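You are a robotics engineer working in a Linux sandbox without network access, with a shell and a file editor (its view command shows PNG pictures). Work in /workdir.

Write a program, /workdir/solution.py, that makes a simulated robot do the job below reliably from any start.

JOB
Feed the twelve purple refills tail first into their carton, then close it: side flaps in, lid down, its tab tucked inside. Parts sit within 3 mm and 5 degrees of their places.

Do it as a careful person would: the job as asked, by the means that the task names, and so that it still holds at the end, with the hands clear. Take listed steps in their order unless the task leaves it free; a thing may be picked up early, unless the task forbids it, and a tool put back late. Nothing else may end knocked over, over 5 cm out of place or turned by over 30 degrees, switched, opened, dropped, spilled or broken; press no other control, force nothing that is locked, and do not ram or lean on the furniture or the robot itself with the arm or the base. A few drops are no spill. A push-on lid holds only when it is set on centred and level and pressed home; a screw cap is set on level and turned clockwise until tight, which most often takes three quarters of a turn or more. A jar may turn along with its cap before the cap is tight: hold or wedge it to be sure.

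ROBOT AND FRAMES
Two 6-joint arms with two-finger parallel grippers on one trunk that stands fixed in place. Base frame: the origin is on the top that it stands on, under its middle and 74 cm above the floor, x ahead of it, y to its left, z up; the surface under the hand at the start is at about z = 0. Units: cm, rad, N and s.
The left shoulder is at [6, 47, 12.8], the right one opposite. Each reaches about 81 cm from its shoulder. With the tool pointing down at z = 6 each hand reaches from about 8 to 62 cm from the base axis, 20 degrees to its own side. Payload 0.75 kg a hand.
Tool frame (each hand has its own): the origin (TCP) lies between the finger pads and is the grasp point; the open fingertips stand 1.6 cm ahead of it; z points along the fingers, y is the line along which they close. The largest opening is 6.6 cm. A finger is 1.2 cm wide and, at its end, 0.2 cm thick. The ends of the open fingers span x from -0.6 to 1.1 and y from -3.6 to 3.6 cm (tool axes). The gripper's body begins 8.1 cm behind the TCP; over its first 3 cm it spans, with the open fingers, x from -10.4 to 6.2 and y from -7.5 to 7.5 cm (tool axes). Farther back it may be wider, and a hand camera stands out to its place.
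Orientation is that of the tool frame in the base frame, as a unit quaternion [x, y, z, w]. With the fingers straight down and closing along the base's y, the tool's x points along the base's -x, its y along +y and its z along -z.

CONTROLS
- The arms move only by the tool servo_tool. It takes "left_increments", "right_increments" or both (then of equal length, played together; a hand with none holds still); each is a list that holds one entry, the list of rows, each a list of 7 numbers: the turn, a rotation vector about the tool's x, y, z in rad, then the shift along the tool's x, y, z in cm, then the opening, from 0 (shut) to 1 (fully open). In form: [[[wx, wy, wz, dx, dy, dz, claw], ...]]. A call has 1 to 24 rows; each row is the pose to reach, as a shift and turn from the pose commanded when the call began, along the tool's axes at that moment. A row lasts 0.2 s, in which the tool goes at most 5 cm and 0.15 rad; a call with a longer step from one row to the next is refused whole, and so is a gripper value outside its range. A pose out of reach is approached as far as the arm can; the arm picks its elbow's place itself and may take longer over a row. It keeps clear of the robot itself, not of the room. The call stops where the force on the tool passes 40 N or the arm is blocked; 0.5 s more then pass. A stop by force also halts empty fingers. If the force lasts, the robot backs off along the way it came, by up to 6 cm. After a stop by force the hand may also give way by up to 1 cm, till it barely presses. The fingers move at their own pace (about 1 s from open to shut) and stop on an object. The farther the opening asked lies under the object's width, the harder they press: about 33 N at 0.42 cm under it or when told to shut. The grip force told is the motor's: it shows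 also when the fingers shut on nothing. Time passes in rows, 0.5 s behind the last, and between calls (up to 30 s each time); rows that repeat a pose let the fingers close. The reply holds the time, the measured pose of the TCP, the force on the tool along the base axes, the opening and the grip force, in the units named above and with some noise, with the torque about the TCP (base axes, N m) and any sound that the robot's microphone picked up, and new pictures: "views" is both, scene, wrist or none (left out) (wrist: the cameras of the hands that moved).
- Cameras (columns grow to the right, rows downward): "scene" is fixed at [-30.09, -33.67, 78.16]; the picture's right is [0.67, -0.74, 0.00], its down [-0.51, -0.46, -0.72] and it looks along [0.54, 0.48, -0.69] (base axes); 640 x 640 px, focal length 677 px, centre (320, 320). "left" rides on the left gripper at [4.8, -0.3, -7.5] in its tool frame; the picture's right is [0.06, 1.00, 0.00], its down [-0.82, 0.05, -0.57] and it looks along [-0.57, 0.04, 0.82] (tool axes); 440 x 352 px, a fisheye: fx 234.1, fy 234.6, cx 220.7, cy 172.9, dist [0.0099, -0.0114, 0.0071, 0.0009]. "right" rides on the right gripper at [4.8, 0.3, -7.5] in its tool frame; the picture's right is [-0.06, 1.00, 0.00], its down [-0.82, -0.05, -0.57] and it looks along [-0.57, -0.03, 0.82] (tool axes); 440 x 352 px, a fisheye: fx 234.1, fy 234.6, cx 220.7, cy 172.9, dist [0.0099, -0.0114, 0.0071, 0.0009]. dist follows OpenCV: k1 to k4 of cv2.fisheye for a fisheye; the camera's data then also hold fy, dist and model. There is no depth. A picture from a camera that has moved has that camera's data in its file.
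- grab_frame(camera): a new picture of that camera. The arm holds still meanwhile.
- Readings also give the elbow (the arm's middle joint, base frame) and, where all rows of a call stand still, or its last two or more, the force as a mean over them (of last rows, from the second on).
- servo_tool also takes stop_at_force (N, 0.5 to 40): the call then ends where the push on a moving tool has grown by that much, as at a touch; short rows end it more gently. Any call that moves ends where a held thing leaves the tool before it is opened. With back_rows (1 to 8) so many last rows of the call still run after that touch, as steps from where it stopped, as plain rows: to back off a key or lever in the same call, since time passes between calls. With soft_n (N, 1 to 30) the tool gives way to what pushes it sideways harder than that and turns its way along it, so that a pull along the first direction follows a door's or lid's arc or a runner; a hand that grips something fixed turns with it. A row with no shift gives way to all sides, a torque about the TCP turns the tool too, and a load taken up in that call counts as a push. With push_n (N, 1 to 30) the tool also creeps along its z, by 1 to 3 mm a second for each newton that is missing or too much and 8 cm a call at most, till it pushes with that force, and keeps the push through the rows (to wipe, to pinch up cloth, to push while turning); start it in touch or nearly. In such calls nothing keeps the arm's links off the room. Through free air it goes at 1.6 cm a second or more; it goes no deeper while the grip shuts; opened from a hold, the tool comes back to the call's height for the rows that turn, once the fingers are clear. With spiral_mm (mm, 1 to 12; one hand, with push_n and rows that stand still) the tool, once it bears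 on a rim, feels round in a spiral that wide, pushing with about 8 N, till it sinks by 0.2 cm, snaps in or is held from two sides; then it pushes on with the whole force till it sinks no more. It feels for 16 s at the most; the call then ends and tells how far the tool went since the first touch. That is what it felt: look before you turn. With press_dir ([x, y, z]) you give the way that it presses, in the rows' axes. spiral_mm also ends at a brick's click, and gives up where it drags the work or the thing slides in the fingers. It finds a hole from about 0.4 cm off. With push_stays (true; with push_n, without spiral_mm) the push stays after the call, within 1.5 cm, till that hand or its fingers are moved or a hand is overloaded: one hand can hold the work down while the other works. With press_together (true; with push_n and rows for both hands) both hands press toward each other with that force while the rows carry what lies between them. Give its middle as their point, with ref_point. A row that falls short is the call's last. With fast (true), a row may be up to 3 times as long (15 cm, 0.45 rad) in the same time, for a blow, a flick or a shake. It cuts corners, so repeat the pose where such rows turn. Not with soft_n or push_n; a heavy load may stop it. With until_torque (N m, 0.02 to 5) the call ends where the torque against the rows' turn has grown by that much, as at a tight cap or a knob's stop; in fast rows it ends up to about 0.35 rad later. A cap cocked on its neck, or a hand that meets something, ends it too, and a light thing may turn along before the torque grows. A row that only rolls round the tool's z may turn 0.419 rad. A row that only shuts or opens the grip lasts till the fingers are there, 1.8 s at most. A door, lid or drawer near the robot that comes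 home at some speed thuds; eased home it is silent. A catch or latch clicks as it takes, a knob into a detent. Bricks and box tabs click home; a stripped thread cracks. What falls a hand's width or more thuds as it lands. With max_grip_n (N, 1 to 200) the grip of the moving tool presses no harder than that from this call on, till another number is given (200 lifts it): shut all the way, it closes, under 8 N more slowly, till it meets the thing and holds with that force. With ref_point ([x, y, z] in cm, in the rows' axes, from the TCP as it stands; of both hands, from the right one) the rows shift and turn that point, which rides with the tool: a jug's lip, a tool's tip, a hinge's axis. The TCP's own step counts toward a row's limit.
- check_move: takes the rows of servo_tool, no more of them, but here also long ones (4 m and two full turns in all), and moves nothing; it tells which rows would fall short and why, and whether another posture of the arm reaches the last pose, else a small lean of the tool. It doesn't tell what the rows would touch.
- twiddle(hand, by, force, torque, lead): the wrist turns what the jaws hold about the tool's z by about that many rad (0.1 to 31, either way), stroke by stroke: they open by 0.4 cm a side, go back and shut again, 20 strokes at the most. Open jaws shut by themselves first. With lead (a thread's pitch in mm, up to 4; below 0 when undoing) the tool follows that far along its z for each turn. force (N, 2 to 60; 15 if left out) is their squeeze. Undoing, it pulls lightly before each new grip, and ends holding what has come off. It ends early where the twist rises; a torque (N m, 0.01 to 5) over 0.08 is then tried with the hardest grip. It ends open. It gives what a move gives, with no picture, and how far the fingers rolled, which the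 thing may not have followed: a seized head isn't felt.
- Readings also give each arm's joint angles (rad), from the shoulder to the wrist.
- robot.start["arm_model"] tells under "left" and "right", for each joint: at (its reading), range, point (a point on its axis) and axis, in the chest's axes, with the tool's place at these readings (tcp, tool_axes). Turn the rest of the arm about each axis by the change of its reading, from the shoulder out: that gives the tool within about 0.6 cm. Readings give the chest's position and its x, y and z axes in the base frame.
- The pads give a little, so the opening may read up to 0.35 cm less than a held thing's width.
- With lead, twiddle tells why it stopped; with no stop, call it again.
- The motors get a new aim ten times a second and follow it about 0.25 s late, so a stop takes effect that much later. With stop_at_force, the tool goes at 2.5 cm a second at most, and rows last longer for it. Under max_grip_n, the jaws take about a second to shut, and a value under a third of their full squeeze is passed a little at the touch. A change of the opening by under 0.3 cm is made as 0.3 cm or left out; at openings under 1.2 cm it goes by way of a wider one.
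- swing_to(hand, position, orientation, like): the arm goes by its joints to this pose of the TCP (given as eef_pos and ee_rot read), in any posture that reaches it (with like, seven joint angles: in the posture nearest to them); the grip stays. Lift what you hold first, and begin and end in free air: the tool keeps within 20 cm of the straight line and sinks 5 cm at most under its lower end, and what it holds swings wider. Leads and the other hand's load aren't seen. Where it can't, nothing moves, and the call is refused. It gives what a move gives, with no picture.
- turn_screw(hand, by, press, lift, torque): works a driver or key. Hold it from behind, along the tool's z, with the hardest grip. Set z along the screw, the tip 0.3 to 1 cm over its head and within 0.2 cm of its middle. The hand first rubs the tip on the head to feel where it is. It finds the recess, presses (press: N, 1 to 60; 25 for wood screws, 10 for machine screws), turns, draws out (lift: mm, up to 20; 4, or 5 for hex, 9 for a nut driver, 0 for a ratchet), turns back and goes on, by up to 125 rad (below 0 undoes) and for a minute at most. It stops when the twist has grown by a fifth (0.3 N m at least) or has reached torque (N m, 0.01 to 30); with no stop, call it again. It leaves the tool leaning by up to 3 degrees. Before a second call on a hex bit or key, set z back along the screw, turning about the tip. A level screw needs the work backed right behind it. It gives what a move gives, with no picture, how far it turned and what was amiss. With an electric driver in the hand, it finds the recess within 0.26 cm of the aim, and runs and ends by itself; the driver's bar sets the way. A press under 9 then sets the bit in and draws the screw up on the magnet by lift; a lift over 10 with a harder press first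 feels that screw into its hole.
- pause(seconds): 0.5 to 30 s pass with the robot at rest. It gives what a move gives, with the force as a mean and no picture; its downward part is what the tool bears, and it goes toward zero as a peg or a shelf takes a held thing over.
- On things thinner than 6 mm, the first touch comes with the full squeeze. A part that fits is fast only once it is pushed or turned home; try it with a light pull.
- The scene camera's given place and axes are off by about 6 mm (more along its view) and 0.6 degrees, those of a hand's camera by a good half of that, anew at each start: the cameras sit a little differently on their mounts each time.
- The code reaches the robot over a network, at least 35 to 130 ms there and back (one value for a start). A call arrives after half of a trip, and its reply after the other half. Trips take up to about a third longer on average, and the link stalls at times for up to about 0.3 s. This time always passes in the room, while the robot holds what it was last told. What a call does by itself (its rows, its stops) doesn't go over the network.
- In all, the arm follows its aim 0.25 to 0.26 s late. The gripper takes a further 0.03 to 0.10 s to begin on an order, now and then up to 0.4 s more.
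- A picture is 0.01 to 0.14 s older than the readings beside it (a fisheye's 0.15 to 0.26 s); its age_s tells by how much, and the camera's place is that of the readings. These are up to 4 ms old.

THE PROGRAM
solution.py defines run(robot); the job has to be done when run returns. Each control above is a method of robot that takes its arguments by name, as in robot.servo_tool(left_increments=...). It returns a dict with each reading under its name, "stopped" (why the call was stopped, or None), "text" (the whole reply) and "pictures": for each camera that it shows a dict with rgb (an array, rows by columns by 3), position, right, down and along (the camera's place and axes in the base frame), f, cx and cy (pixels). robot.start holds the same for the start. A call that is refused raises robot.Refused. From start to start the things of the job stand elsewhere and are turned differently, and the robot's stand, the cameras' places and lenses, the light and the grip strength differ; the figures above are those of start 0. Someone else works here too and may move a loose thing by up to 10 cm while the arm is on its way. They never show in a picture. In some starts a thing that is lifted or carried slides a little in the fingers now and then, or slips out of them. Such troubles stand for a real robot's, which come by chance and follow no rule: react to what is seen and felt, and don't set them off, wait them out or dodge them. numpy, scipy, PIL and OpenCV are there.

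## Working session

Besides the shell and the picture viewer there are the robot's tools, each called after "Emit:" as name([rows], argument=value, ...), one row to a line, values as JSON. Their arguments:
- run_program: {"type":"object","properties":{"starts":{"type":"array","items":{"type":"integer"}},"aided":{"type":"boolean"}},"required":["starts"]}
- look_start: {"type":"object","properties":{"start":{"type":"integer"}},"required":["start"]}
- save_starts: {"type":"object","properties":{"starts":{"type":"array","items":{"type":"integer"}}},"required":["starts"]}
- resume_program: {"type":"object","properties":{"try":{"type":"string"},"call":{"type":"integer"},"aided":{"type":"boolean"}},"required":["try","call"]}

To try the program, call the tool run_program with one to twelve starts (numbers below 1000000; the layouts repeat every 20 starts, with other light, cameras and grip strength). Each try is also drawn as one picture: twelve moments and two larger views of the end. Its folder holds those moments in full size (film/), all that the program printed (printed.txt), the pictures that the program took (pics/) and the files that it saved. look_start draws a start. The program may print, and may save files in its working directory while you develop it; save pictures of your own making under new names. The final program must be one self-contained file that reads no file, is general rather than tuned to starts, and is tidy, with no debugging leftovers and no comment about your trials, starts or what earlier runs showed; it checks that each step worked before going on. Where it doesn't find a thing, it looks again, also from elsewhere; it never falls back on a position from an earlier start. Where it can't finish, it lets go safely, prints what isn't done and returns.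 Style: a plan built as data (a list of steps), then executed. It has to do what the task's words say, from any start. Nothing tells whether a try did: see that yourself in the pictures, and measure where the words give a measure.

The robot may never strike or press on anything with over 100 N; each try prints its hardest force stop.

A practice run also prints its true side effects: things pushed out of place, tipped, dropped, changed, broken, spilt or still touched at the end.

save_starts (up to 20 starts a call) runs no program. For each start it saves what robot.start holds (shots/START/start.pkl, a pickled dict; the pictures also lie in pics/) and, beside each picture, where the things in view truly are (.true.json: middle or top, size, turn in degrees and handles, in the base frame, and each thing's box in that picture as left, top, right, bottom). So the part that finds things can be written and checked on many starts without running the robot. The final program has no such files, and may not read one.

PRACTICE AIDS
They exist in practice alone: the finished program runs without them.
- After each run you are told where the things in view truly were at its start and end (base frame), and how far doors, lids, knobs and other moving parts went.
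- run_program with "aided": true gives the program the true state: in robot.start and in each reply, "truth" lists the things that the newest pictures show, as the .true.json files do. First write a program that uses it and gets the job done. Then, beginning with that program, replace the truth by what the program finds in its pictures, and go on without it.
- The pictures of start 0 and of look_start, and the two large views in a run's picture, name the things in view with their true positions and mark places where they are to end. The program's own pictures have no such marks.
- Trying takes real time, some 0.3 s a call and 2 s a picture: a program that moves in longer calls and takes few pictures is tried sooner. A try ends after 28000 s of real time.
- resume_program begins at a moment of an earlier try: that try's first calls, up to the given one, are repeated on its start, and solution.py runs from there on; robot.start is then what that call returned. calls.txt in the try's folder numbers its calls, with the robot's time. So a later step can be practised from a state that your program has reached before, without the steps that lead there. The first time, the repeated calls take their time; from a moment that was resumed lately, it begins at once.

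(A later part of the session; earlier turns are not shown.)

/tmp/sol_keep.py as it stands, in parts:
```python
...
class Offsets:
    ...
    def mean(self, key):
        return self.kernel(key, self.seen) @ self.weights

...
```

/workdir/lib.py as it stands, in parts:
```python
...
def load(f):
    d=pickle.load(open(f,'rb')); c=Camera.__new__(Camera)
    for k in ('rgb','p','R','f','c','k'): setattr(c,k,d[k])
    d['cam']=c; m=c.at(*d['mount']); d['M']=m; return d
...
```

```bash
cd /workdir && grep -E "^(7|10|12) " runs/091_start1021/all.txt | cut -c1-70; python3 fc.py held runs/091_start1021 | sed -n '7p;12p'; python3 - <<'E'
import re,numpy as np,glob
for d in sorted(glob.glob('/workdir/runs/091*')):
    for h in 'lr':
        for lo,hi in ((1,8),(9,9),(10,12)):
            E=[np.concatenate([np.array(x.split(),float) for x in re.findall(r'\[([^\]]*)\]',l)]) for l in open(d+'/all.txt') if l.split()[1]==h and lo<=int(l.split()[0])<=hi]
            if E: print(d[-4:],h,lo,hi,len(E),np.mean(E,0).round(2),np.std(E,0).round(2))
E
```

```text
7 r 0 [-0.03  0.06  0.04] [ 0.19  0.01 -0.13]
7 r 1 [ 0.03 -0.03  0.02] [-0.1  -0.07 -0.16]
7 r 2 [0.07 0.04 0.07] [0.06 0.01 0.11]
10 r 0 [ 0.22 -0.05 -0.23] [-0.24 -0.56 -0.05]
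10 r 1 [ 0.1  -0.03 -0.03] [-0.11 -0.27  0.05]
12 l 0 [0.07 0.01 0.02] [-0.04 -0.21 -0.08]
12 l 1 [-0.01 -0.04  0.04] [-0.04 -0.14  0.05]
  260 held feed refill 7 t+0+1 2.0L1/1+0 1.7R3/2+2 1.2R2/2+4 1.0L1/2+0 0.5L2/2-1 0.3R3/2-2 -0.1R2/2-13^2.2
  407 held feed refill 12 t-0+0 1.9L2|0-3 1.7R2/1+2 1.2R1/1+5 1.1L3/1+3 0.6R2/2-3 0.4L3/1-4 0.0R1/2+2 -0.2L3/2+0 -0.6R2/2-9 -0.9L3/2-16 -1.2R2/2+2 -1.9L2/1+26^2.3
1021 l 1 8 17 [ 0.   -0.01  0.01 -0.05 -0.   -0.01] [0.04 0.07 0.06 0.14 0.13 0.12]
1021 l 9 9 9 [0.   0.   0.03 0.01 0.04 0.03] [0.05 0.08 0.02 0.15 0.07 0.12]
1021 l 10 12 2 [ 0.03 -0.02  0.03 -0.04 -0.18 -0.02] [0.04 0.02 0.01 0.   0.03 0.06]
1021 r 1 8 20 [-0.    0.01  0.01  0.    0.02 -0.01] [0.07 0.07 0.08 0.14 0.12 0.15]
1021 r 10 12 9 [ 0.04 -0.02  0.01 -0.05 -0.11 -0.03] [0.08 0.03 0.1  0.11 0.21 0.07]
1384 l 1 8 15 [ 0.    0.   -0.01  0.01  0.01 -0.01] [0.07 0.07 0.11 0.11 0.12 0.1 ]
1384 l 9 9 6 [ 0.04 -0.    0.02 -0.03 -0.03  0.  ] [0.04 0.07 0.07 0.15 0.16 0.15]
1384 l 10 12 6 [-0.03 -0.01  0.02 -0.02 -0.02 -0.05] [0.07 0.07 0.06 0.1  0.16 0.12]
1384 r 1 8 23 [-0.01 -0.01 -0.    0.    0.01 -0.02] [0.07 0.06 0.07 0.12 0.14 0.1 ]
1384 r 10 12 13 [ 0.03 -0.01 -0.   -0.03 -0.03  0.01] [0.09 0.08 0.06 0.1  0.22 0.16]
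```

```bash
cd /workdir && python3 - <<'E'
import json
for d in ('runs/090_start1384','runs/091_start1384','runs/091_start1021'):
    last={}; out=[]
    for l in open(d+'/truth.txt'):
        j=json.loads(l)
        for t in j['truth']:
            if 'flap' in t['name'] or t['name'].endswith('lid'):
                k=t['name'][18:21]; v=round(t['now']) if k!='lid' else round(t['pivot'][1]-j['O'][1],1)
                if last.get(k,v)!=v: out.append('%s:%s=%s'%(j['tag'].replace('feed refill ','f').replace('stroke ','s'),k,v))
                last[k]=v
    print(d,out)
E
cut -c1-60 runs/090_start1384/carry.txt | head -6; for r in runs/048*; do tail -1 $r/printed.txt; grep TOP $r/close.txt | tail -1; done; python3 -c "
import pickle;s=pickle.load(open('/workdir/shots/0/start.pkl','rb'));m=s['arm_model']['left']
import numpy as np
print(np.round(m['range'],2).tolist())"
```

```text
runs/090_start1384 ['s2:lid=-0.1', 's2:rig=121', 's2:lid=0.1', 's4:lid=0.0', 's4:lid=-0.1', 's4:lef=126', 's7:lid=0.0', 's12:lid=0.1']
runs/091_start1384 ['s2:lid=-0.1', 's4:lid=0.1', 's4:lid=0.0', 's9:lef=116', 's10:lid=0.1']
runs/091_start1021 ['s2:lid=0.1', 's9:lid=0.0']
feed refill 1 l 22.9 22.4 21.6 21.1 21.0 20.8 18.2
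feed refill 2 r 23.0 22.5 21.5 20.9 20.8 21.0 18.3
feed refill 3 r 22.7 22.4 21.6 20.9 21.0 18.3
feed refill 4 l 22.8 22.4 21.6 20.9 18.3
feed refill 5 l 22.5 22.6 21.6 20.9 20.9 21.0 20.8 20.9 20.9
feed refill 6 r 22.6 22.6 21.4 20.8 20.9 18.5
lid 0 rig 1.4 tuc 83 [2.1 0. ]
524 TOP 1.9 False False lid 0 rig 1.4 tuc 83 [2.1 0. ]
lid 0 rig 1.4 tuc 83 [2.  0.1]
563 TOP 0.0 False False lid 0 rig 1.4 tuc 83 [2.  0.1]
lid 0 rig 1.4 tuc 89.3 [2.1 0. ]
537 TOP 1.0 False False lid 0 rig 1.4 tuc 89.3 [2.1 0. ]
lid 0 rig 1.4 tuc 83 [2. 0.]
575 TOP 1.9 False False lid 0 rig 1.4 tuc 83 [2. 0.]
[[-3.05, 3.05], [-1.82, 1.22], [0.0, 0.0], [0.03, 3.11], [-3.05, 3.05], [-1.83, 2.2], [-3.05, 3.05]]
```

```bash
cd /workdir; ls; ls src; wc -l src/*.py; cat mk.sh; cat src/a_geo.py
```

```text
__pycache__
ba.pkl
ba.py
cl.sh
cy.py
dev
dump.py
fc.py
fl.py
fs.py
ft.py
fu.py
hs.py
ik.py
lib.py
mk.sh
mont.py
ob2.py
obs.py
ov.py
pics
pv.py
runs
shots
show.py
sim1.py
solution.py
src
src_old1
src_old2
src_old3
st.sh
start0
sw.py
sx.py
t1.py
t10.py
t11.py
t12.py
t13.py
t14.py
t15.py
t16.py
t17.py
t18.py
t19.py
t2.py
t20.py
t21.py
t22.py
t23.py
t24.py
t25.py
t26.py
t27.py
t28.py
t29.py
t3.py
t30.py
t31.py
t32.py
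t33.py
t34.py
t35.py
t36.py
t37.py
t38.py
t39.py
t4.py
t40.py
t41.py
t42.py
t43.py
t44.py
t45.py
t46.py
t47.py
t48.py
t49.py
t5.py
t50.py
t6.py
t7.py
t8.py
t9.py
tv.py
v
a_geo.py
b_board.py
c_arm.py
closure_ok.txt
d_job.py
e10.py
e11.py
e12.py
e13.py
e14.py
e15.py
e16.py
e17.py
e18.py
e19.py
e20.py
e21.py
e22.py
e23.py
e24.py
e25.py
e26.py
e27.py
e28.py
e29.py
e30.py
e31.py
e32.py
e33.py
e34.py
e35.py
e36.py
e37.py
e38.py
e39.py
e40.py
e41.py
e42.py
e43.py
e44.py
e45.py
e46.py
e47.py
e48.py
e49.py
e5.py
e50.py
e51.py
e52.py
e53.py
e54.py
e55.py
e56.py
e57.py
e58.py
e59.py
e60.py
e61.py
e62.py
e62a.py
e63.py
e64.py
e65.py
e66.py
e67.py
e7.py
e8.py
e9.py
s_state.py
y_close.py
y_fill.py
y_ob.py
z_dbg.py
   126 src/a_geo.py
   193 src/b_board.py
   318 src/c_arm.py
   420 src/d_job.py
    54 src/e10.py
    17 src/e11.py
    42 src/e12.py
    19 src/e13.py
    58 src/e14.py
    59 src/e15.py
     9 src/e16.py
    17 src/e17.py
    18 src/e18.py
    12 src/e19.py
    16 src/e20.py
    15 src/e21.py
    19 src/e22.py
    58 src/e23.py
    85 src/e24.py
    23 src/e25.py
    22 src/e26.py
    13 src/e27.py
    79 src/e28.py
    10 src/e29.py
     1 src/e30.py
     9 src/e31.py
     1 src/e32.py
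    16 src/e33.py
    16 src/e34.py
    45 src/e35.py
    56 src/e36.py
    34 src/e37.py
    17 src/e38.py
    14 src/e39.py
    56 src/e40.py
    66 src/e41.py
    22 src/e42.py
    21 src/e43.py
    23 src/e44.py
    10 src/e45.py
    28 src/e46.py
    56 src/e47.py
    22 src/e48.py
    23 src/e49.py
    45 src/e5.py
    55 src/e50.py
    14 src/e51.py
    46 src/e52.py
    32 src/e53.py
    12 src/e54.py
    21 src/e55.py
    67 src/e56.py
     7 src/e57.py
    85 src/e58.py
    15 src/e59.py
    19 src/e60.py
   127 src/e61.py
    25 src/e62.py
     1 src/e62a.py
    21 src/e63.py
    70 src/e64.py
    77 src/e65.py
    86 src/e66.py
    95 src/e67.py
    29 src/e7.py
    34 src/e8.py
    19 src/e9.py
     1 src/s_state.py
    34 src/y_close.py
    20 src/y_fill.py
    29 src/y_ob.py
   114 src/z_dbg.py
  3438 total
#!/bin/sh
cd /workdir/src; cat "$@" > ../solution.py
"""Feeds twelve refills into their carton and closes it.

All poses are given in the frame of the work board: its origin is on the table under the carton,
x points to the lid's hinge, y along the racks, z up. Lengths are in cm.
"""
import copy
from collections import namedtuple
from contextlib import suppress

import cv2
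import numpy as np
from scipy.linalg import block_diag
from scipy.ndimage import map_coordinates
from scipy.spatial.distance import cdist
from scipy.spatial.transform import Rotation

# ---------------------------------------------------------------- geometry


def unit(v):
    return np.asarray(v, float) / np.linalg.norm(v)


def turn(rotvec):
    return cv2.Rodrigues(np.asarray(rotvec, float))[0]


def turn_of(R):
    return Rotation.from_matrix(R).as_rotvec()


def axes(z, x):
    z = unit(z)
    x = unit(np.asarray(x, float) - z * np.dot(x, z))
    return np.stack([x, np.cross(z, x), z], 1)


class Camera:
    """A pinhole or fisheye camera at position p with axes R (right, down, along)."""

    def __init__(self, picture):
        self.rgb = picture["rgb"]
        self.p = np.array(picture["position"], float)
        self.R = axes(picture["along"], picture["right"])
        self.f = np.array([picture["f"], picture.get("fy", picture["f"])], float)
        self.c = np.array([picture["cx"], picture["cy"]], float)
        self.k = np.array(picture["dist"], float) if picture.get("model") == "fisheye" else None

    def at(self, p, R):
        other = copy.copy(self)
        other.p, other.R = p, R
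        return other

    def nudged(self, step):
        return self.at(self.p + step[:3], turn(step[3:]) @ self.R)

    def _bulge(self, angle):
        return np.polyval([*self.k[::-1], 1], angle * angle)

    def project(self, points):
        q = (np.asarray(points, float) - self.p) @ self.R
        if self.k is None:
            return q[..., :2] / q[..., 2:] * self.f + self.c
        r = np.linalg.norm(q[..., :2], axis=-1, keepdims=True) + 1e-12
        angle = np.arctan2(r, q[..., 2:])
        return q[..., :2] / r * angle * self._bulge(angle) * self.f + self.c

    def rays(self, pixels):
        m = (np.asarray(pixels, float) - self.c) / self.f
        if self.k is None:
            d = np.concatenate([m, np.ones_like(m[..., :1])], -1)
        else:
            r = np.linalg.norm(m, axis=-1, keepdims=True) + 1e-12
            angle = r
            for _ in range(5):
                angle = r / self._bulge(angle)
            d = np.concatenate([m / r * np.sin(angle), np.cos(angle)], -1)
        return d @ self.R.T / np.linalg.norm(d, axis=-1, keepdims=True)

    def normals(self, points, tangents):
        """Pixels of points on edges, the edges' normals there, and their pixels per cm."""
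        uv = self.project(points)
        t = (self.project(points + 0.02 * tangents) - uv) / 0.02
        scale = np.linalg.norm(t, axis=1) + 1e-9
        return uv, np.stack([-t[:, 1], t[:, 0]], 1) / scale[:, None], scale

    def slopes(self, points, normals):
        """How far points move along their normals in the picture as the camera is nudged."""
        uv = self.project(points)
        return np.stack([((self.nudged(e * 1e-4).project(points) - uv) * normals).sum(1) / 1e-4
                         for e in np.eye(6)], 1)


def sample(image, uv):
    return map_coordinates(image, [uv[..., 1], uv[..., 0]], order=1, mode="nearest")


def blurred(image, sigma=0.7):
    return cv2.GaussianBlur(image.astype(np.float32), (0, 0), sigma)


def warmth(rgb):
    """Red less blue: high on wood, low on the mat."""
    image = blurred(rgb)
    return image[..., 0] - image[..., 2]


def steepest_rise(image, uv, normals, reach):
    """Offset along each normal of the steepest rise of the image, and its height."""
    s = np.arange(-reach - 1, reach + 1.01, 0.5)
    profile = sample(image, uv[:, None] + s[None, :, None] * normals[:, None])
    rise, s = profile[:, 4:] - profile[:, :-4], s[2:-2]
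    j = np.clip((rise * (1 - 0.3 * (s / reach) ** 2)).argmax(1), 1, len(s) - 2)
    a, b, c = (rise[np.arange(len(j)), j + i] for i in (-1, 0, 1))
    return s[j] + 0.5 * np.clip(0.5 * (a - c) / np.minimum(a - 2 * b + c, -1e-6), -1, 1), b


def robust_step(slopes, offsets, scale, stiffness, strain):
    """The step that explains the offsets, outliers aside, against a prior already off by strain."""
    step = np.zeros(slopes.shape[1])
    for _ in range(8):
        w = 1 / (1 + ((offsets - slopes @ step) / scale) ** 2)
        step = np.linalg.solve(slopes.T @ (slopes * w[:, None]) + stiffness,
                               slopes.T @ (w * offsets) - stiffness @ strain)
    return step, offsets - slopes @ step
```

```bash
cd /workdir; cat src/c_arm.py; cat src/d_job.py
```

```text
# ---------------------------------------------------------------- the arms

OPENING = 6.6
# A finger's outline as its hand's camera sees it, wide open, in the tool frame.
FINGER = np.array([[1.852, 5.299, -3.171], [0.858, 3.332, 1.637], [-0.105, 3.286, 1.532], [-2.067, 3.772, -4.5]])
TIP = np.array([-0.1, 0, 1.55])            # the lowest corner of the shut fingers
POSTURE = [0.8, -0.4, 0, 2.0, 0.5, 0.9, 2.3]
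DEAD_BAND = np.array([4, 8, 5.5, 3.5, 3.5, 3.5]) * 1e-3   # rad that a joint trails its aim by friction
SAG = 1.0                  # by which a hand hangs under its aim


class Trouble(Exception):
    """A step could not be done."""


class Dropped(Trouble):
    """The refill has left the fingers."""


def fit_fingers(given, brightness):
    """A hand camera laid onto the outline of its open fingers, and the share of the worse one that matches."""
    points, tangents = [], []
    for side in (1, -1):
        corners = FINGER * [1, side, 1]
        for i, (first, last, count) in enumerate([(0.05, 0.92, 14), (0.25, 0.75, 5), (0.04, 0.95, 24)]):
            edge = corners[i + 1] - corners[i]
            points += [corners[i] + t * edge for t in np.linspace(first, last, count)]
            tangents += [side * unit(edge)] * count
    points, tangents = np.array(points), np.array(tangents)
    stiffness = np.diag(1 / np.array([0.9, 0.9, 1.2, 0.0105, 0.0105, 0.0105]) ** 2)
    strain = np.zeros(6)
    for reach in (20, 12, 6, 3, 2):
        camera = given.nudged(strain)
        uv, n, _ = camera.normals(points, tangents)
        offset, rise = steepest_rise(np.sqrt(brightness), uv, n, reach)
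        good = rise > 0.3 * np.median(rise)
        step, rest = robust_step(camera.slopes(points[good], n[good]), offset[good],
                                 max(0.5, reach / 5), stiffness, strain)
        strain = strain + step
    good[good] = abs(rest) < 0.7
    return given.nudged(strain), good.reshape(2, -1).mean(1).min()


def past_fingers(mount, width):
    """1 where a hand's camera sees past its own fingers, else 0."""
    height, breadth = mount.rgb.shape[:2]
    free = np.ones((height, breadth), np.uint8)
    for side, far in ((1, breadth + 50), (-1, -50)):
        a, b, c, d = (FINGER - [0, (OPENING - width) / 2, 0]) * [1, side, 1]
        uv = mount.project([a, (a + b) / 2, b, c, d, d + 0.45 * (d - c)])
        corners = np.vstack([[far, uv[0, 1] - 12], uv[0] - [0, 10], uv[1:],
                             [uv[-1, 0], height + 50], [far, height + 50]])
        cv2.fillPoly(free, [np.round(corners).astype(np.int32)], 0)
    return cv2.erode(free, np.ones((9, 9), np.uint8)).astype(np.float32)


class Offsets:
    """How far a hand truly is from its readings (a shift and a turn, base frame).

    This is a smooth function of the hand's pose, learnt from all its pictures as a Gaussian
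    process. The board may drift meanwhile; its age counts how far it may have done so.
    """

    SPREAD = np.diag(np.array([1.2, 1.2, 1.2, 0.05, 0.05, 0.05]) ** 2)
    DRIFT = np.diag(np.array([0.01, 0.01, 0, 0, 0, 0.0002]) ** 2)

    def __init__(self):
        self.seen, self.firmness, self.pull = np.zeros((0, 13)), [], []
        self.weights, self.gain = np.zeros(0), np.zeros((0, 0))

    @staticmethod
    def key(p, R, age):
        return np.r_[p / 40, R.ravel() / 1.8, age][None]

    def kernel(self, a, b):
        d = cdist(a[:, :12], b[:, :12])
        smooth = 1 + np.exp(-d * d / 2) + 0.003 * np.exp(-3 * d)
        return np.kron(smooth, self.SPREAD) + np.kron(np.minimum.outer(a[:, 12], b[:, 12]), self.DRIFT)

    def mean(self, key):
        return self.kernel(key, self.seen) @ self.weights

    def doubt(self, key):
        k = self.kernel(key, self.seen)
        return self.kernel(key, key) - k @ self.gain @ k.T

    def learn(self, key, offset, firmness):
        """Takes in the offset that a picture gave when weighed against what was known."""
        self.pull.append(firmness @ offset + np.linalg.solve(self.doubt(key), offset - self.mean(key)))
        self.firmness.append(firmness)
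        self.seen = np.vstack([self.seen, key])
        firm = block_diag(*self.firmness)
        inverse = np.linalg.inv(np.eye(len(firm)) + firm @ self.kernel(self.seen, self.seen))
        self.weights, self.gain = inverse @ np.concatenate(self.pull), inverse @ firm


class Arm:
    """One arm, steered in the board's frame. Its camera tells how far the readings are off."""

    def __init__(self, cell, name):
        self.cell, self.name = cell, name
        self.side = 1 if name == "left" else -1
        start = cell.robot.start
        self.model = {key: np.array(value) for key, value in start["arm_model"][name].items()}
        camera, (p, R) = Camera(start["pictures"][name]), self.reading()
        self.given = self.mount = camera.at(R.T @ (camera.p - p), R.T @ camera.R)
        self.brightest = blurred(camera.rgb).mean(2)
        self.offsets = Offsets()
        self.aim, self.slack, self.opening = self.reading(), np.zeros(6), OPENING
        self.meant = None          # where the last move led, had nothing held the tool back
        self.load = None

    def reading(self):
        state = self.cell.state
        return (np.array(state[self.name + "_eef_pos"], float),
                Rotation.from_quat(state[self.name + "_ee_rot"]).as_matrix())

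    def width(self):
        return self.cell.state[self.name + "_grip_width"]

    def joints(self):
        return np.array(self.cell.state[self.name + "_joint angles"], float)

    def pose(self):
        """Where the tool truly is on the board."""
        p, R = self.reading()
        offset = self.offsets.mean(Offsets.key(p, R, self.cell.age))
        return self.cell.axes.T @ (p + offset[:3] - self.cell.origin), self.cell.axes.T @ turn(offset[3:]) @ R

    def as_read(self, p, R):
        """What the readings are where the tool truly is at this pose on the board."""
        true = read = self.cell.origin + self.cell.axes @ p, self.cell.axes @ R
        for _ in range(3):
            offset = self.offsets.mean(Offsets.key(*read, self.cell.age))
            read = true[0] - offset[:3], turn(-offset[3:]) @ true[1]
        return read

    def tilted(self, tilt, roll=0.0):
        """Fingers closing along x, leaning by tilt toward this arm, their ends swung to +x by roll."""
        s, c = np.sin(np.radians(tilt)), np.cos(np.radians(tilt))
        return turn([0, -np.radians(roll), 0]) @ axes([0, -self.side * s, -c], [0, -self.side * c, s])

    def jacobian(self, joints):
        model, R, t, lines = self.model, np.eye(3), np.zeros(3), []
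        for axis, point, angle in zip(model["axis"], model["point"], joints - model["at"]):
            lines.append((R @ axis, R @ point + t))
            step = turn(axis * angle)
            t, R = t + R @ (point - step @ point), R @ step
        tcp = R @ model["tcp"] + t
        return np.array([np.r_[np.cross(a, tcp - o), a] for a, o in lines if a.any()]).T

    def aims(self, start, way, speed, least=1):
        """Aims that lead the tool from start (as read) along the way, each joint's friction allowed for."""
        joints = self.joints()
        driven = self.model["axis"].any(1)
        p, R = start
        lead, lead_turn, slack = self.aim[0] - p, self.aim[1] @ R.T, self.slack
        for goal, goal_R in (self.as_read(*pose) for pose in way):
            step = np.r_[goal - p, turn_of(goal_R @ R.T)]
            count = max(least, int(max(np.linalg.norm(step[:3]) / speed, np.linalg.norm(step[3:]) / 0.1)) + 1)
            for _ in range(count):
                p, R = p + step[:3] / count, turn(step[3:] / count) @ R
                J = self.jacobian(joints)
                change = np.linalg.lstsq(J, step / count, rcond=1e-4)[0]
                joints[driven] += change
                slack = np.where(abs(change) * count > 0.001, DEAD_BAND * np.sign(change), slack)
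                extra = J @ (slack - self.slack)
                yield p + lead + extra[:3], turn(extra[3:]) @ lead_turn @ R, slack

    def play(self, aims, openings=None, **options):
        """Sends the aims, with an opening in cm for each; False where card sliding off a finger cut that short."""
        steps = list(zip(aims, openings or [self.opening] * len(aims)))
        for i in range(0, len(steps), 24):
            p0, R0 = self.aim
            part = steps[i:i + 24]
            rows = [np.r_[turn_of(R0.T @ R), R0.T @ (p - p0), opening / OPENING].tolist() for (p, R, _), opening in part]
            stopped = self.cell.call("servo_tool", **{self.name + "_increments": [rows]}, **options)["stopped"]
            (p, R, self.slack), self.opening = part[-1]
            self.aim = self.reading() if stopped else (p, R)
            if stopped:
                self.meant = self.pose()
                if "held thing" not in stopped:
                    raise Trouble(stopped)
                if self.load is not None:
                    raise Dropped("the refill has slipped out")
                arm = self.cell.arms["left" if "left hand" in stopped else "right"]
                arm.aim = p, R = arm.reading()
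                arm.play([(p + [0, 0, SAG], R, arm.slack)] * 2)
                return False
        return True

    def move(self, *way, speed=2.5, opening=None, **options):
        """Goes through the poses (position, axes) at speed cm a row."""
        if opening is not None:
            self.opening = opening
        aims = list(self.aims(self.reading(), way, speed))
        self.meant = way[-1]
        if not self.play(aims + aims[-1:], **options):
            self.move(way[-1], speed=speed)

    def glide(self, pose, opening=0.0, pressing=False, **options):
        """Goes slowly to the pose, the opening in step. A pressing tool does not make up for its lag."""
        aims = list(self.aims(self.as_read(*self.meant) if pressing else self.reading(), [pose], 1.0, 6))
        openings = np.linspace(self.opening, opening, len(aims) + 1)[1:].tolist()
        self.meant = pose
        if not self.play(aims + aims[-1:], openings + [opening], **options):
            self.move(pose, speed=0.5)

    def miss(self, pose):
        """How far the tool is from the pose, in cm, a turn counted at 15 cm from it."""
        p, R = self.pose()
        return max(np.linalg.norm(p - pose[0]), 15 * np.linalg.norm(turn_of(pose[1] @ R.T)))

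    def settle(self, pose, within=0.12, tries=3):
        for _ in range(tries):
            if self.miss(pose) < within:
                break
            self.move(pose, speed=1.5)
        self.meant = pose

    def creep(self, point, goal):
        """Edges a point of the tool frame to an x and y by shoulder and elbow, which slip least."""
        for _ in range(16):
            p, R = self.pose()
            gap = goal - (p + R @ point)[:2]
            if abs(gap).max() < 0.07:
                break
            J = self.jacobian(self.joints())[:, [0, 2]]
            motion = self.cell.axes.T @ (J[:3] + np.cross(J[3:].T, self.reading()[1] @ point).T)
            change = np.linalg.solve(motion[:2], gap)
            change = np.where(abs(change) > 0.001, np.clip(change, -0.003, 0.003), 0)
            slack = self.slack.copy()
            slack[[0, 2]] = np.where(change, DEAD_BAND[[0, 2]] * np.sign(change), slack[[0, 2]])
            step = J @ (change + 0.3 * (slack - self.slack)[[0, 2]])
            self.play([(self.aim[0] + step[:3], turn(step[3:]) @ self.aim[1], slack)] * 2)

    def grip(self, opening, rows=4, **options):
        self.opening = opening
        self.play([(*self.aim, self.slack)] * rows, **options)

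    def swing(self, pose):
        p, R = self.as_read(*pose)
        self.cell.call("swing_to", hand=self.name, position=p.tolist(), like=POSTURE,
                       orientation=Rotation.from_matrix(R).as_quat().tolist())
        self.cell.call("pause", seconds=1)
        self.aim, self.slack = (p, R), np.zeros(6)

    def calibrate(self):
        """Finds how the camera sits on the hand. Only the fingers stay dark in all pictures."""
        self.brightest = np.maximum(self.brightest, blurred(self.camera().rgb).mean(2))
        self.mount, match = fit_fingers(self.given, self.brightest)
        if match < 0.7:
            raise Trouble(f"the {self.name} hand's camera does not make out its fingers")

    def camera(self):
        """A new picture, placed on the board by the readings."""
        p, R = self.pose()
        return Camera(self.cell.picture(self.name)).at(p + R @ self.mount.p, R @ self.mount.R)

    def locate(self):
        """Corrects the readings by a picture of the board; returns the camera, or None."""
        cell, guess = self.cell, self.camera()
        p, R = self.reading()
        key, free = Offsets.key(p, R, cell.age), past_fingers(self.mount, self.width())
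        to_nudge = np.kron(np.eye(2), cell.axes.T)
        to_nudge[:3, 3:] = cell.axes.T @ np.cross(np.eye(3), R @ self.mount.p).T
        doubt = to_nudge @ self.offsets.doubt(key) @ to_nudge.T
        span = min(9, int(np.degrees(3 * np.sqrt(doubt.diagonal()[3:].max()))))
        start = aim(guess, cell.slots, free, span) if span > 1 else guess
        camera, match, firmness = fit_board(start, cell.slots, free, guess, EDGE_NOISE ** 2 * np.linalg.inv(doubt))
        if match < 0.6:
            return None
        true_R = cell.axes @ camera.R @ self.mount.R.T
        offset = np.r_[cell.origin + cell.axes @ camera.p - true_R @ self.mount.p - p, turn_of(true_R @ R.T)]
        self.offsets.learn(key, offset, to_nudge.T @ firmness @ to_nudge / EDGE_NOISE ** 2)
        cell.age += 1
        return camera

    def look(self):
        """Like locate, for places where the hand must not go on unless it has seen the board."""
        camera = self.locate() or self.locate()
        if camera is None:
            raise Trouble(f"the {self.name} hand's camera does not find the board")
        return camera


class Cell:
    """The robot, its newest readings and what is known of the board."""

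    def __init__(self, robot):
        self.robot, self.state = robot, dict(robot.start)
        self.origin, self.axes, self.view = np.zeros(3), np.eye(3), None
        self.slots, self.age = list(SLOTS), 0
        self.arms = {name: Arm(self, name) for name in ("left", "right")}

    def call(self, control, **arguments):
        reply = getattr(self.robot, control)(**arguments)
        self.state.update(reply)
        return reply

    def picture(self, camera):
        return self.call("grab_frame", camera=camera)["pictures"][camera]

    def survey(self):
        """A new scene picture placed in the board's frame, which follows the board where that has moved."""
        camera, known = Camera(self.picture("scene")), self.view
        view = find_board(camera, self.slots, known)
        if view is None:
            return known and camera.at(known.p, known.R)
        ends = np.array([[0, 22, 6], [0, -22, 6]])
        moved = known is not None and abs(view.project(ends) - known.project(ends)).max() > 2.5
< truncated lines 313-359 >
...d one up."""
    arm = cell.arms[hand]
    arm.move(steep(arm, 0, 10, 29), steep(arm, -1, -1, 27))
    arm.look()
    arm.move(steep(arm, -1, -1, 38.5))
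    arm.look()
    park(arm)


# ---------------------------------------------------------------- the refills

GRASP = 18.0               # the height at which a refill is taken from its rack
CARRY = 22.8               # the height at which a refill's tail travels
LEAN = 2.1                 # degrees by which a refill is set down leaning toward the hinge


class Load:
    """A refill that hangs by its head in an arm's fingers: its tail and its axis in the tool frame."""

    def __init__(self, arm, slot):
        self.arm, self.slot = arm, slot
        p, R = arm.pose()
        self.tail = R.T @ (np.array([*slot, SLOT_FOOT]) - p) * [1, 0, 1]
        self.up = unit(R[2] * [1, 0, 1])

    def where(self):
        p, R = self.arm.pose()
        return p + R @ self.tail, R @ self.up

    def pose(self, tail, lean=0.0):
        R = turn([0, np.radians(lean), 0]) @ axes([0, 0, 1], [0, 1, 0]) @ axes(self.up, self.arm.tilted(STEEP)[1]).T
        return np.asarray(tail, float) - R @ self.tail, R

    def bring(self, goal, within, tries, speed, lean=0.0):
        for _ in range(tries):
            tail, up = self.where()
            if (abs(tail - goal) < within).all() and abs(up[:2] - [np.radians(lean), 0]).max() < 0.011:
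                break
            self.arm.move(self.pose(goal, lean), speed=speed)

    def inspect(self, view):
        """Checks in a scene picture that the refill is there and hangs as it was taken."""
        tail, up = self.where()
        angle = swing_of(view, tail + LENGTH * up, up)
        if angle is None and self.arm.width() < 0.08:
            raise Dropped("the fingers hold no refill")
        if angle is not None and abs(angle) > np.radians(3.5):
            swung = turn(self.arm.pose()[1][0] * [0, angle, 0])
            self.tail, self.up = swung @ self.tail, swung @ self.up
            raise Trouble("the refill has swung in the fingers")


def pick(arm):
    """Draws the outermost refill on the arm's side out of its rack."""
    slot = next((slot for slot in arm.cell.slots if slot[1] * arm.side > 0), None)
    if slot is None:
        raise Trouble("no refill is left in the racks on this side")
    x, y = slot[0], abs(slot[1])
    over, head = steep(arm, x, y + 0.6, 22.3), steep(arm, x, y + 0.6, GRASP)
    arm.move(steep(arm, x, y, 26), over, opening=2.6)
    arm.cell.survey()
    arm.look()
    arm.settle(over, 0.3, 1)
    arm.move(head, speed=1.2)
    arm.settle(head, 0.15, 2)
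    arm.look()
    arm.grip(0, 5)
    arm.load = Load(arm, slot)
    arm.cell.slots.remove(slot)
    p, R = arm.pose()
    arm.move((p + [0, 0, 6], R), speed=1.2)


def enter(load, x, y):
    """Carries the refill over the flap, and dips its tail into the mouth at x and y."""
    arm = load.arm
    here = load.where()[0]
    arm.move(load.pose([*here[:2], CARRY]))
    arm.move(load.pose([x, np.clip(here[1], -7, 7), CARRY]), load.pose([x, y, CARRY]))
    arm.move(load.pose([x, y, RIM + 1.4]), speed=1)
    view = arm.cell.survey()
    arm.look()
    load.inspect(view)
    load.bring([x, y, RIM + 0.8], [0.15, 0.2, 0.6], 6, 1)
    arm.move(load.pose([x, y, RIM - 1.8]), speed=0.5)
    if load.where()[0][2] > RIM - 1.1:
        arm.move(load.pose(load.where()[0] - [0, 0, 0.8]), speed=0.5)
    if load.where()[0][2] > RIM - 1.0:
        raise Trouble("the refill's tail has caught at the mouth")


def lower(load, x, y, height):
    """Slides the refill down in front of the others, and sets its tail over x and y."""
    arm = load.arm
    mouth, low, out = load.where()[0][0], max(x - 0.4, -2.1), np.sign(y)
    middle = mouth + (low - mouth) * (0.5 if low < mouth else 0.3)
    arm.move(load.pose([mouth, 0.9 * out, 17]), load.pose([middle, 1.05 * out, 14], 0.5),
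             load.pose([low, 1.1 * out, 8], 1.3), load.pose([low, 1.1 * out, height + 0.9], LEAN), speed=0.8)
    arm.locate()
    load.bring([max(x - 0.25, -2.1), 1.1 * out, height], [0.25, 0.2, 0.3], 3, 0.4, LEAN)
    if load.where()[0][2] > height + 1:
        raise Trouble("the refill does not slide down")
    arm.creep(load.tail, [x, y])


def let_go(arm, tight):
    """Opens a little and draws off. A refill that a tight place holds up is taken again and pushed down."""
    arm.load = None
    arm.grip(0.8)
    p, R = arm.pose()
    if tight:
        arm.grip(0)
        arm.move((p - [0, 0, 0.9], R), speed=0.5)
        arm.grip(0.8)
    arm.move((p + [0, 0, 2.5], R), speed=1)
    arm.move(steep(arm, 0.3, 0, 26), opening=5.3)
    arm.locate()
    arm.move(steep(arm, 0, 12, 27))


def feed(cell, attempt, hand, mouth, place, height):
    """One refill from its rack to its place, which is in the row across from the hand."""
    arm = cell.arms[hand]
    for other in cell.arms.values():
        if other is not arm and abs(other.pose()[0][1]) < 22:
            park(other)
    try:
        if arm.load is None:
            pick(arm)
        enter(arm.load, max(mouth - 0.3 * attempt, -1.8), -0.6 * arm.side)
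    except Dropped:
        cell.slots.insert(0, arm.load.slot)
        arm.load = None
        raise
    with suppress(Dropped):        # from here on, it can only fall into the carton
        lower(arm.load, place, -1.22 * arm.side, height)
    let_go(arm, tight=place < -1.9)


# ---------------------------------------------------------------- the closure

PINCH = 4.45               # the opening that stands the tab upright under the lid


def fingertip(arm, R, x, y, height, opening):
    """The pose that has the front finger's lowest corner at x and y, and that high over the rim."""
    across = R[:, 1] * np.sign(R[0, 1])
    return np.array([x, y * arm.side, RIM + height]) + across * opening / 2 - R @ TIP, R


def flat(arm, x, y, height, opening=0.0, twist=10):
    """Fingers that come from the side, twisted so that the back one is the higher."""
    return fingertip(arm, arm.tilted(FLAT) @ turn([0, 0, np.radians(twist) * arm.side]), x, y, height, opening)


def astride(arm, x, height, opening, roll):
    """Fingers astride the lid, rolled so that the back one reaches down to the carton's wall."""
    return fingertip(arm, arm.tilted(STEEP, -roll), x, 0, height, opening)


def stand_by(arm):
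    arm.move((np.array([0, 14 * arm.side, 27]), arm.tilted(FLAT)), opening=OPENING)


def view_from_above(arm):
    arm.move(steep(arm, 0, -1, 27), opening=OPENING)
    return arm.look()


def fold_flap(cell, attempt, hand, x, opening, twist):
    """Sweeps the flap on the hand's side inward with the front finger, which stays on it."""
    arm = cell.arms[hand]
    stand_by(arm)
    cell.survey()
    arm.look()
    arm.move(flat(arm, -3, 6, 2, OPENING, twist))
    arm.locate()
    outside, bent, down = (flat(arm, x, y, height, opening, twist) for y, height in ((5, 1.3), (2.3, 1.3), (1.4, 0.55)))
    arm.move(outside, opening=opening)
    arm.locate()
    arm.settle(outside)
    arm.move(bent, speed=0.5)
    arm.move(down, speed=0.5)
    arm.locate()
    arm.settle(down)
    if np.linalg.norm(arm.pose()[0] - down[0]) > 0.7:
        raise Trouble("the finger has not got onto the flap")


def meet_lid(arm):
    """Comes from behind the half-shut lid and leans on it."""
    arm.move(flat(arm, 1.9, 4, 3.4), opening=0)
    arm.move(flat(arm, 1.7, 1.2, 3.3))
    arm.settle(flat(arm, 1.7, 1.2, 3.3))
    arm.glide(flat(arm, 0.1, 1.2, 2.3), pressing=True)


def lid_under(arm):
    """The angle, in degrees, of a lid that leans against the arm's fingertips."""
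    p, R = arm.pose()
    x, _, z = p + R @ TIP
    return np.degrees(np.arctan2(z - RIM - 0.33, 2.65 - x))


def press_lid(arm, depth):
    """Presses until the lid lies flat, and takes the hand away."""
    for extra in (0, 0.5, 1):
        arm.glide(flat(arm, -1.2, 1.2, depth - extra), pressing=True)
        if lid_under(arm) < 1.8:
            break
    arm.glide(flat(arm, -1.2, 1.2, 3), pressing=True)
    stand_by(arm)


def lower_lid(cell, attempt):
    """The left hand's back finger draws the lid over the flaps; the right hand then presses it flat."""
    left, right = cell.arms.values()
    for x, opening, twist in ((-0.6, 4.0, 20), (-0.7, 3.0, 24), (-0.9, 2.1, 24)):
        left.glide(flat(left, x, 1.4, 0.55, opening, twist), opening)
    right.move(flat(right, -0.9, 2.8, 0.9), speed=0.5)
    right.move(flat(right, -0.9, 5, 1.5), speed=1)
    meet_lid(right)
    left.move(flat(left, -0.9, 3, 0.8, 2.8, 24), opening=2.8, speed=0.5)
    left.move(flat(left, -1.2, 5.5, 1.2, 2.8, 24), speed=1)
    right.glide(flat(right, -0.7, 1.2, 1.4), pressing=True)
    press_lid(right, 0.1)
    left.move(steep(left, 0, 7, 27))
    camera = view_from_above(left)
    if lid_angle(camera) > 62 or flap_shows(camera, 1) or flap_shows(camera, -1):
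        raise Trouble("the lid does not lie over both flaps")


def hold_lid(arm, height):
    """Holds the lid ajar under the fingertips."""
    arm.move(flat(arm, -3, 6, 3.4, OPENING), opening=OPENING)
    arm.locate()
    meet_lid(arm)
    arm.glide(flat(arm, -0.8, 1.2, height), pressing=True)
    arm.locate()
    arm.settle(flat(arm, -0.8, 1.2, height))


def pinch_tab(arm, holder, overlap):
    """Squeezes gently from the tab's edge to the back wall, while the holder lets the crease rise.

    The front finger reaches down past a straight tab's edge by overlap, so that its pad takes it.
    """
    above = astride(arm, -3.65, 3.8, OPENING, 15)
    arm.move((above[0] + [0, 4 * arm.side, 0.6], above[1]))
    arm.locate()
    arm.move(above)
    arm.locate()
    arm.settle(above)
    lid = np.radians(lid_under(holder))
    height = np.clip(LID * np.sin(lid) + TAB * np.sin(lid - 0.21) - overlap, 0.5, 1.3)
    beside = astride(arm, -3.55, height, OPENING, 15)
    arm.move(beside, speed=0.8)
    arm.locate()
    arm.settle(beside)
    arm.glide(astride(arm, -2.85, height - 0.15, 5.4, 15), 5.4, pressing=True, max_grip_n=5)
    arm.glide(astride(arm, -2.3, 0.6, PINCH, 13), PINCH, pressing=True)
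    for _ in range(4):
        if arm.width() > PINCH + 0.3 and lid_under(holder) < 28:
            p, R = holder.pose()
            holder.move((p + [0, 0, 0.3], R), speed=0.3)
            arm.grip(PINCH, 6)
    if arm.width() > PINCH + 0.3:
        raise Trouble("the tab does not fold")
    arm.glide(astride(arm, -2.1, 0.35, PINCH, 11), PINCH, max_grip_n=1.5)


def sink_tab(arm, pincher):
    """Lowers the lid until the pinched tab has entered behind the front wall; the pinch then lets go."""
    if lid_under(arm) > 31:
        raise Trouble("the lid stands too high to be pressed")
    arm.glide(flat(arm, -1.0, 1.2, 0.3))
    if lid_under(arm) > 14:
        pincher.grip(PINCH + 0.32)
        arm.glide(flat(arm, -1.0, 1.2, 0), pressing=True)
    if lid_under(arm) > 16:
        raise Trouble("the lid does not go down")
    pincher.glide(astride(pincher, -2.5, 1.5, 5.4, 12), 5.4, pressing=True)
    pincher.move(steep(pincher, 0, 4, 26), opening=OPENING, max_grip_n=200)


def tuck_tab(cell, attempt):
    """The right hand holds the lid ajar, the left pinches the tab under, and the right presses both home."""
    left, right = cell.arms.values()
    height, overlap = (1.4, 0.5) if attempt % 4 == 0 else (1.5, 0.9)     # a tab that was bent before hangs lower
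    tucked = attempt > 0 and lid_angle(view_from_above(left)) < 8
    left.move(steep(left, 0, 12, 28), opening=OPENING)
    cell.survey()
    hold_lid(right, height)
    if not tucked:
        pinch_tab(left, right, overlap)
        sink_tab(right, left)
    press_lid(right, -0.3)
    cell.call("pause", seconds=2)
    if lid_angle(view_from_above(left)) > 8:
        raise Trouble("the lid springs open, so its tab is not inside")


def clear_hands(cell, attempt):
    for arm in cell.arms.values():
        park(arm)


# ---------------------------------------------------------------- the plan

Step = namedtuple("Step", "words action arguments tries")

# The carton fills from the hinge forward, the two rows taking turns to go first.
# Each refill: the hand, the x at which it enters, the x of its tail, and the height it is let go at.
REFILLS = [(("left", "right", "right", "left")[n % 4], min(-0.2, 0.22 - 0.17 * n),
            min(1.0, 1.15 - 0.59 * (n // 2) - 0.2 * (n % 2)), 5.6 if n < 4 else 5.1) for n in range(12)]

PLAN = [
    Step("find the board", find_work, (), 4),
    Step("bring the hands over the racks", take_posture, (), 3),
    Step("sight the carton with the left hand", learn_offsets, ("left",), 3),
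    Step("sight the carton with the right hand", learn_offsets, ("right",), 3),
    *(Step(f"feed refill {n + 1}", feed, refill, 5) for n, refill in enumerate(REFILLS)),
    Step("fold in the right flap", fold_flap, ("right", -0.9, 0.0, 10), 3),
    Step("fold in the left flap", fold_flap, ("left", -0.6, OPENING, 16), 3),
    Step("bring the lid down", lower_lid, (), 1),
    Step("tuck in the tab", tuck_tab, (), 8),
    Step("clear the hands", clear_hands, (), 2),
]


def withdraw(arm):
    """Lifts the hand straight up, clear of the work; an empty hand first loosens its fingers."""
    p, R = arm.pose()
    if arm.load is None:
        arm.grip(min(OPENING, arm.width() + 1), max_grip_n=200)
        lifted = p + [0, 0, max(0.0, 27 - p[2])]
        arm.move((lifted, R), (lifted + [0, 5 * arm.side * (abs(p[1]) < 10), 0], R), speed=1)
    else:
        arm.move((p + [0, 0, max(0.0, CARRY - arm.load.where()[0][2])], R), speed=1)


def put_back(arm):
    """Stands the refill in hand in its rack again."""
    load = arm.load
    here, (x, y) = load.where()[0], load.slot
    arm.move(*(load.pose([*spot, CARRY]) for spot in ((-1, here[1]), (-1, 7 * arm.side), (x, y))))
    arm.move(load.pose([x, y, 7]), speed=1.2)
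    arm.creep(load.tail, [x, y])
    arm.move(load.pose([x, y, SLOT_FOOT + 0.5]), speed=0.5)
    arm.load = None
    withdraw(arm)


def carry_out(cell, step):
    """Tries a step until it has worked; False where it never does."""
    for attempt in range(step.tries):
        try:
            step.action(cell, attempt, *step.arguments)
            return True
        except (Trouble, cell.robot.Refused) as trouble:
            print(f"{step.words}: {trouble}")
        for arm in reversed(cell.arms.values()):
            if arm.name in step.arguments or not step.arguments:
                with suppress(Trouble, cell.robot.Refused):
                    withdraw(arm)
    return False


def run(robot):
    cell = Cell(robot)
    for number, step in enumerate(PLAN):
        if not carry_out(cell, step):
            for arm in cell.arms.values():
                with suppress(Trouble, robot.Refused):
                    withdraw(arm)
                    if arm.load is not None:
                        put_back(arm)
            print("Not done:", "; ".join(left.words for left in PLAN[number:]))
            return
    print("Done: twelve refills are in the carton, and it is closed.")
```

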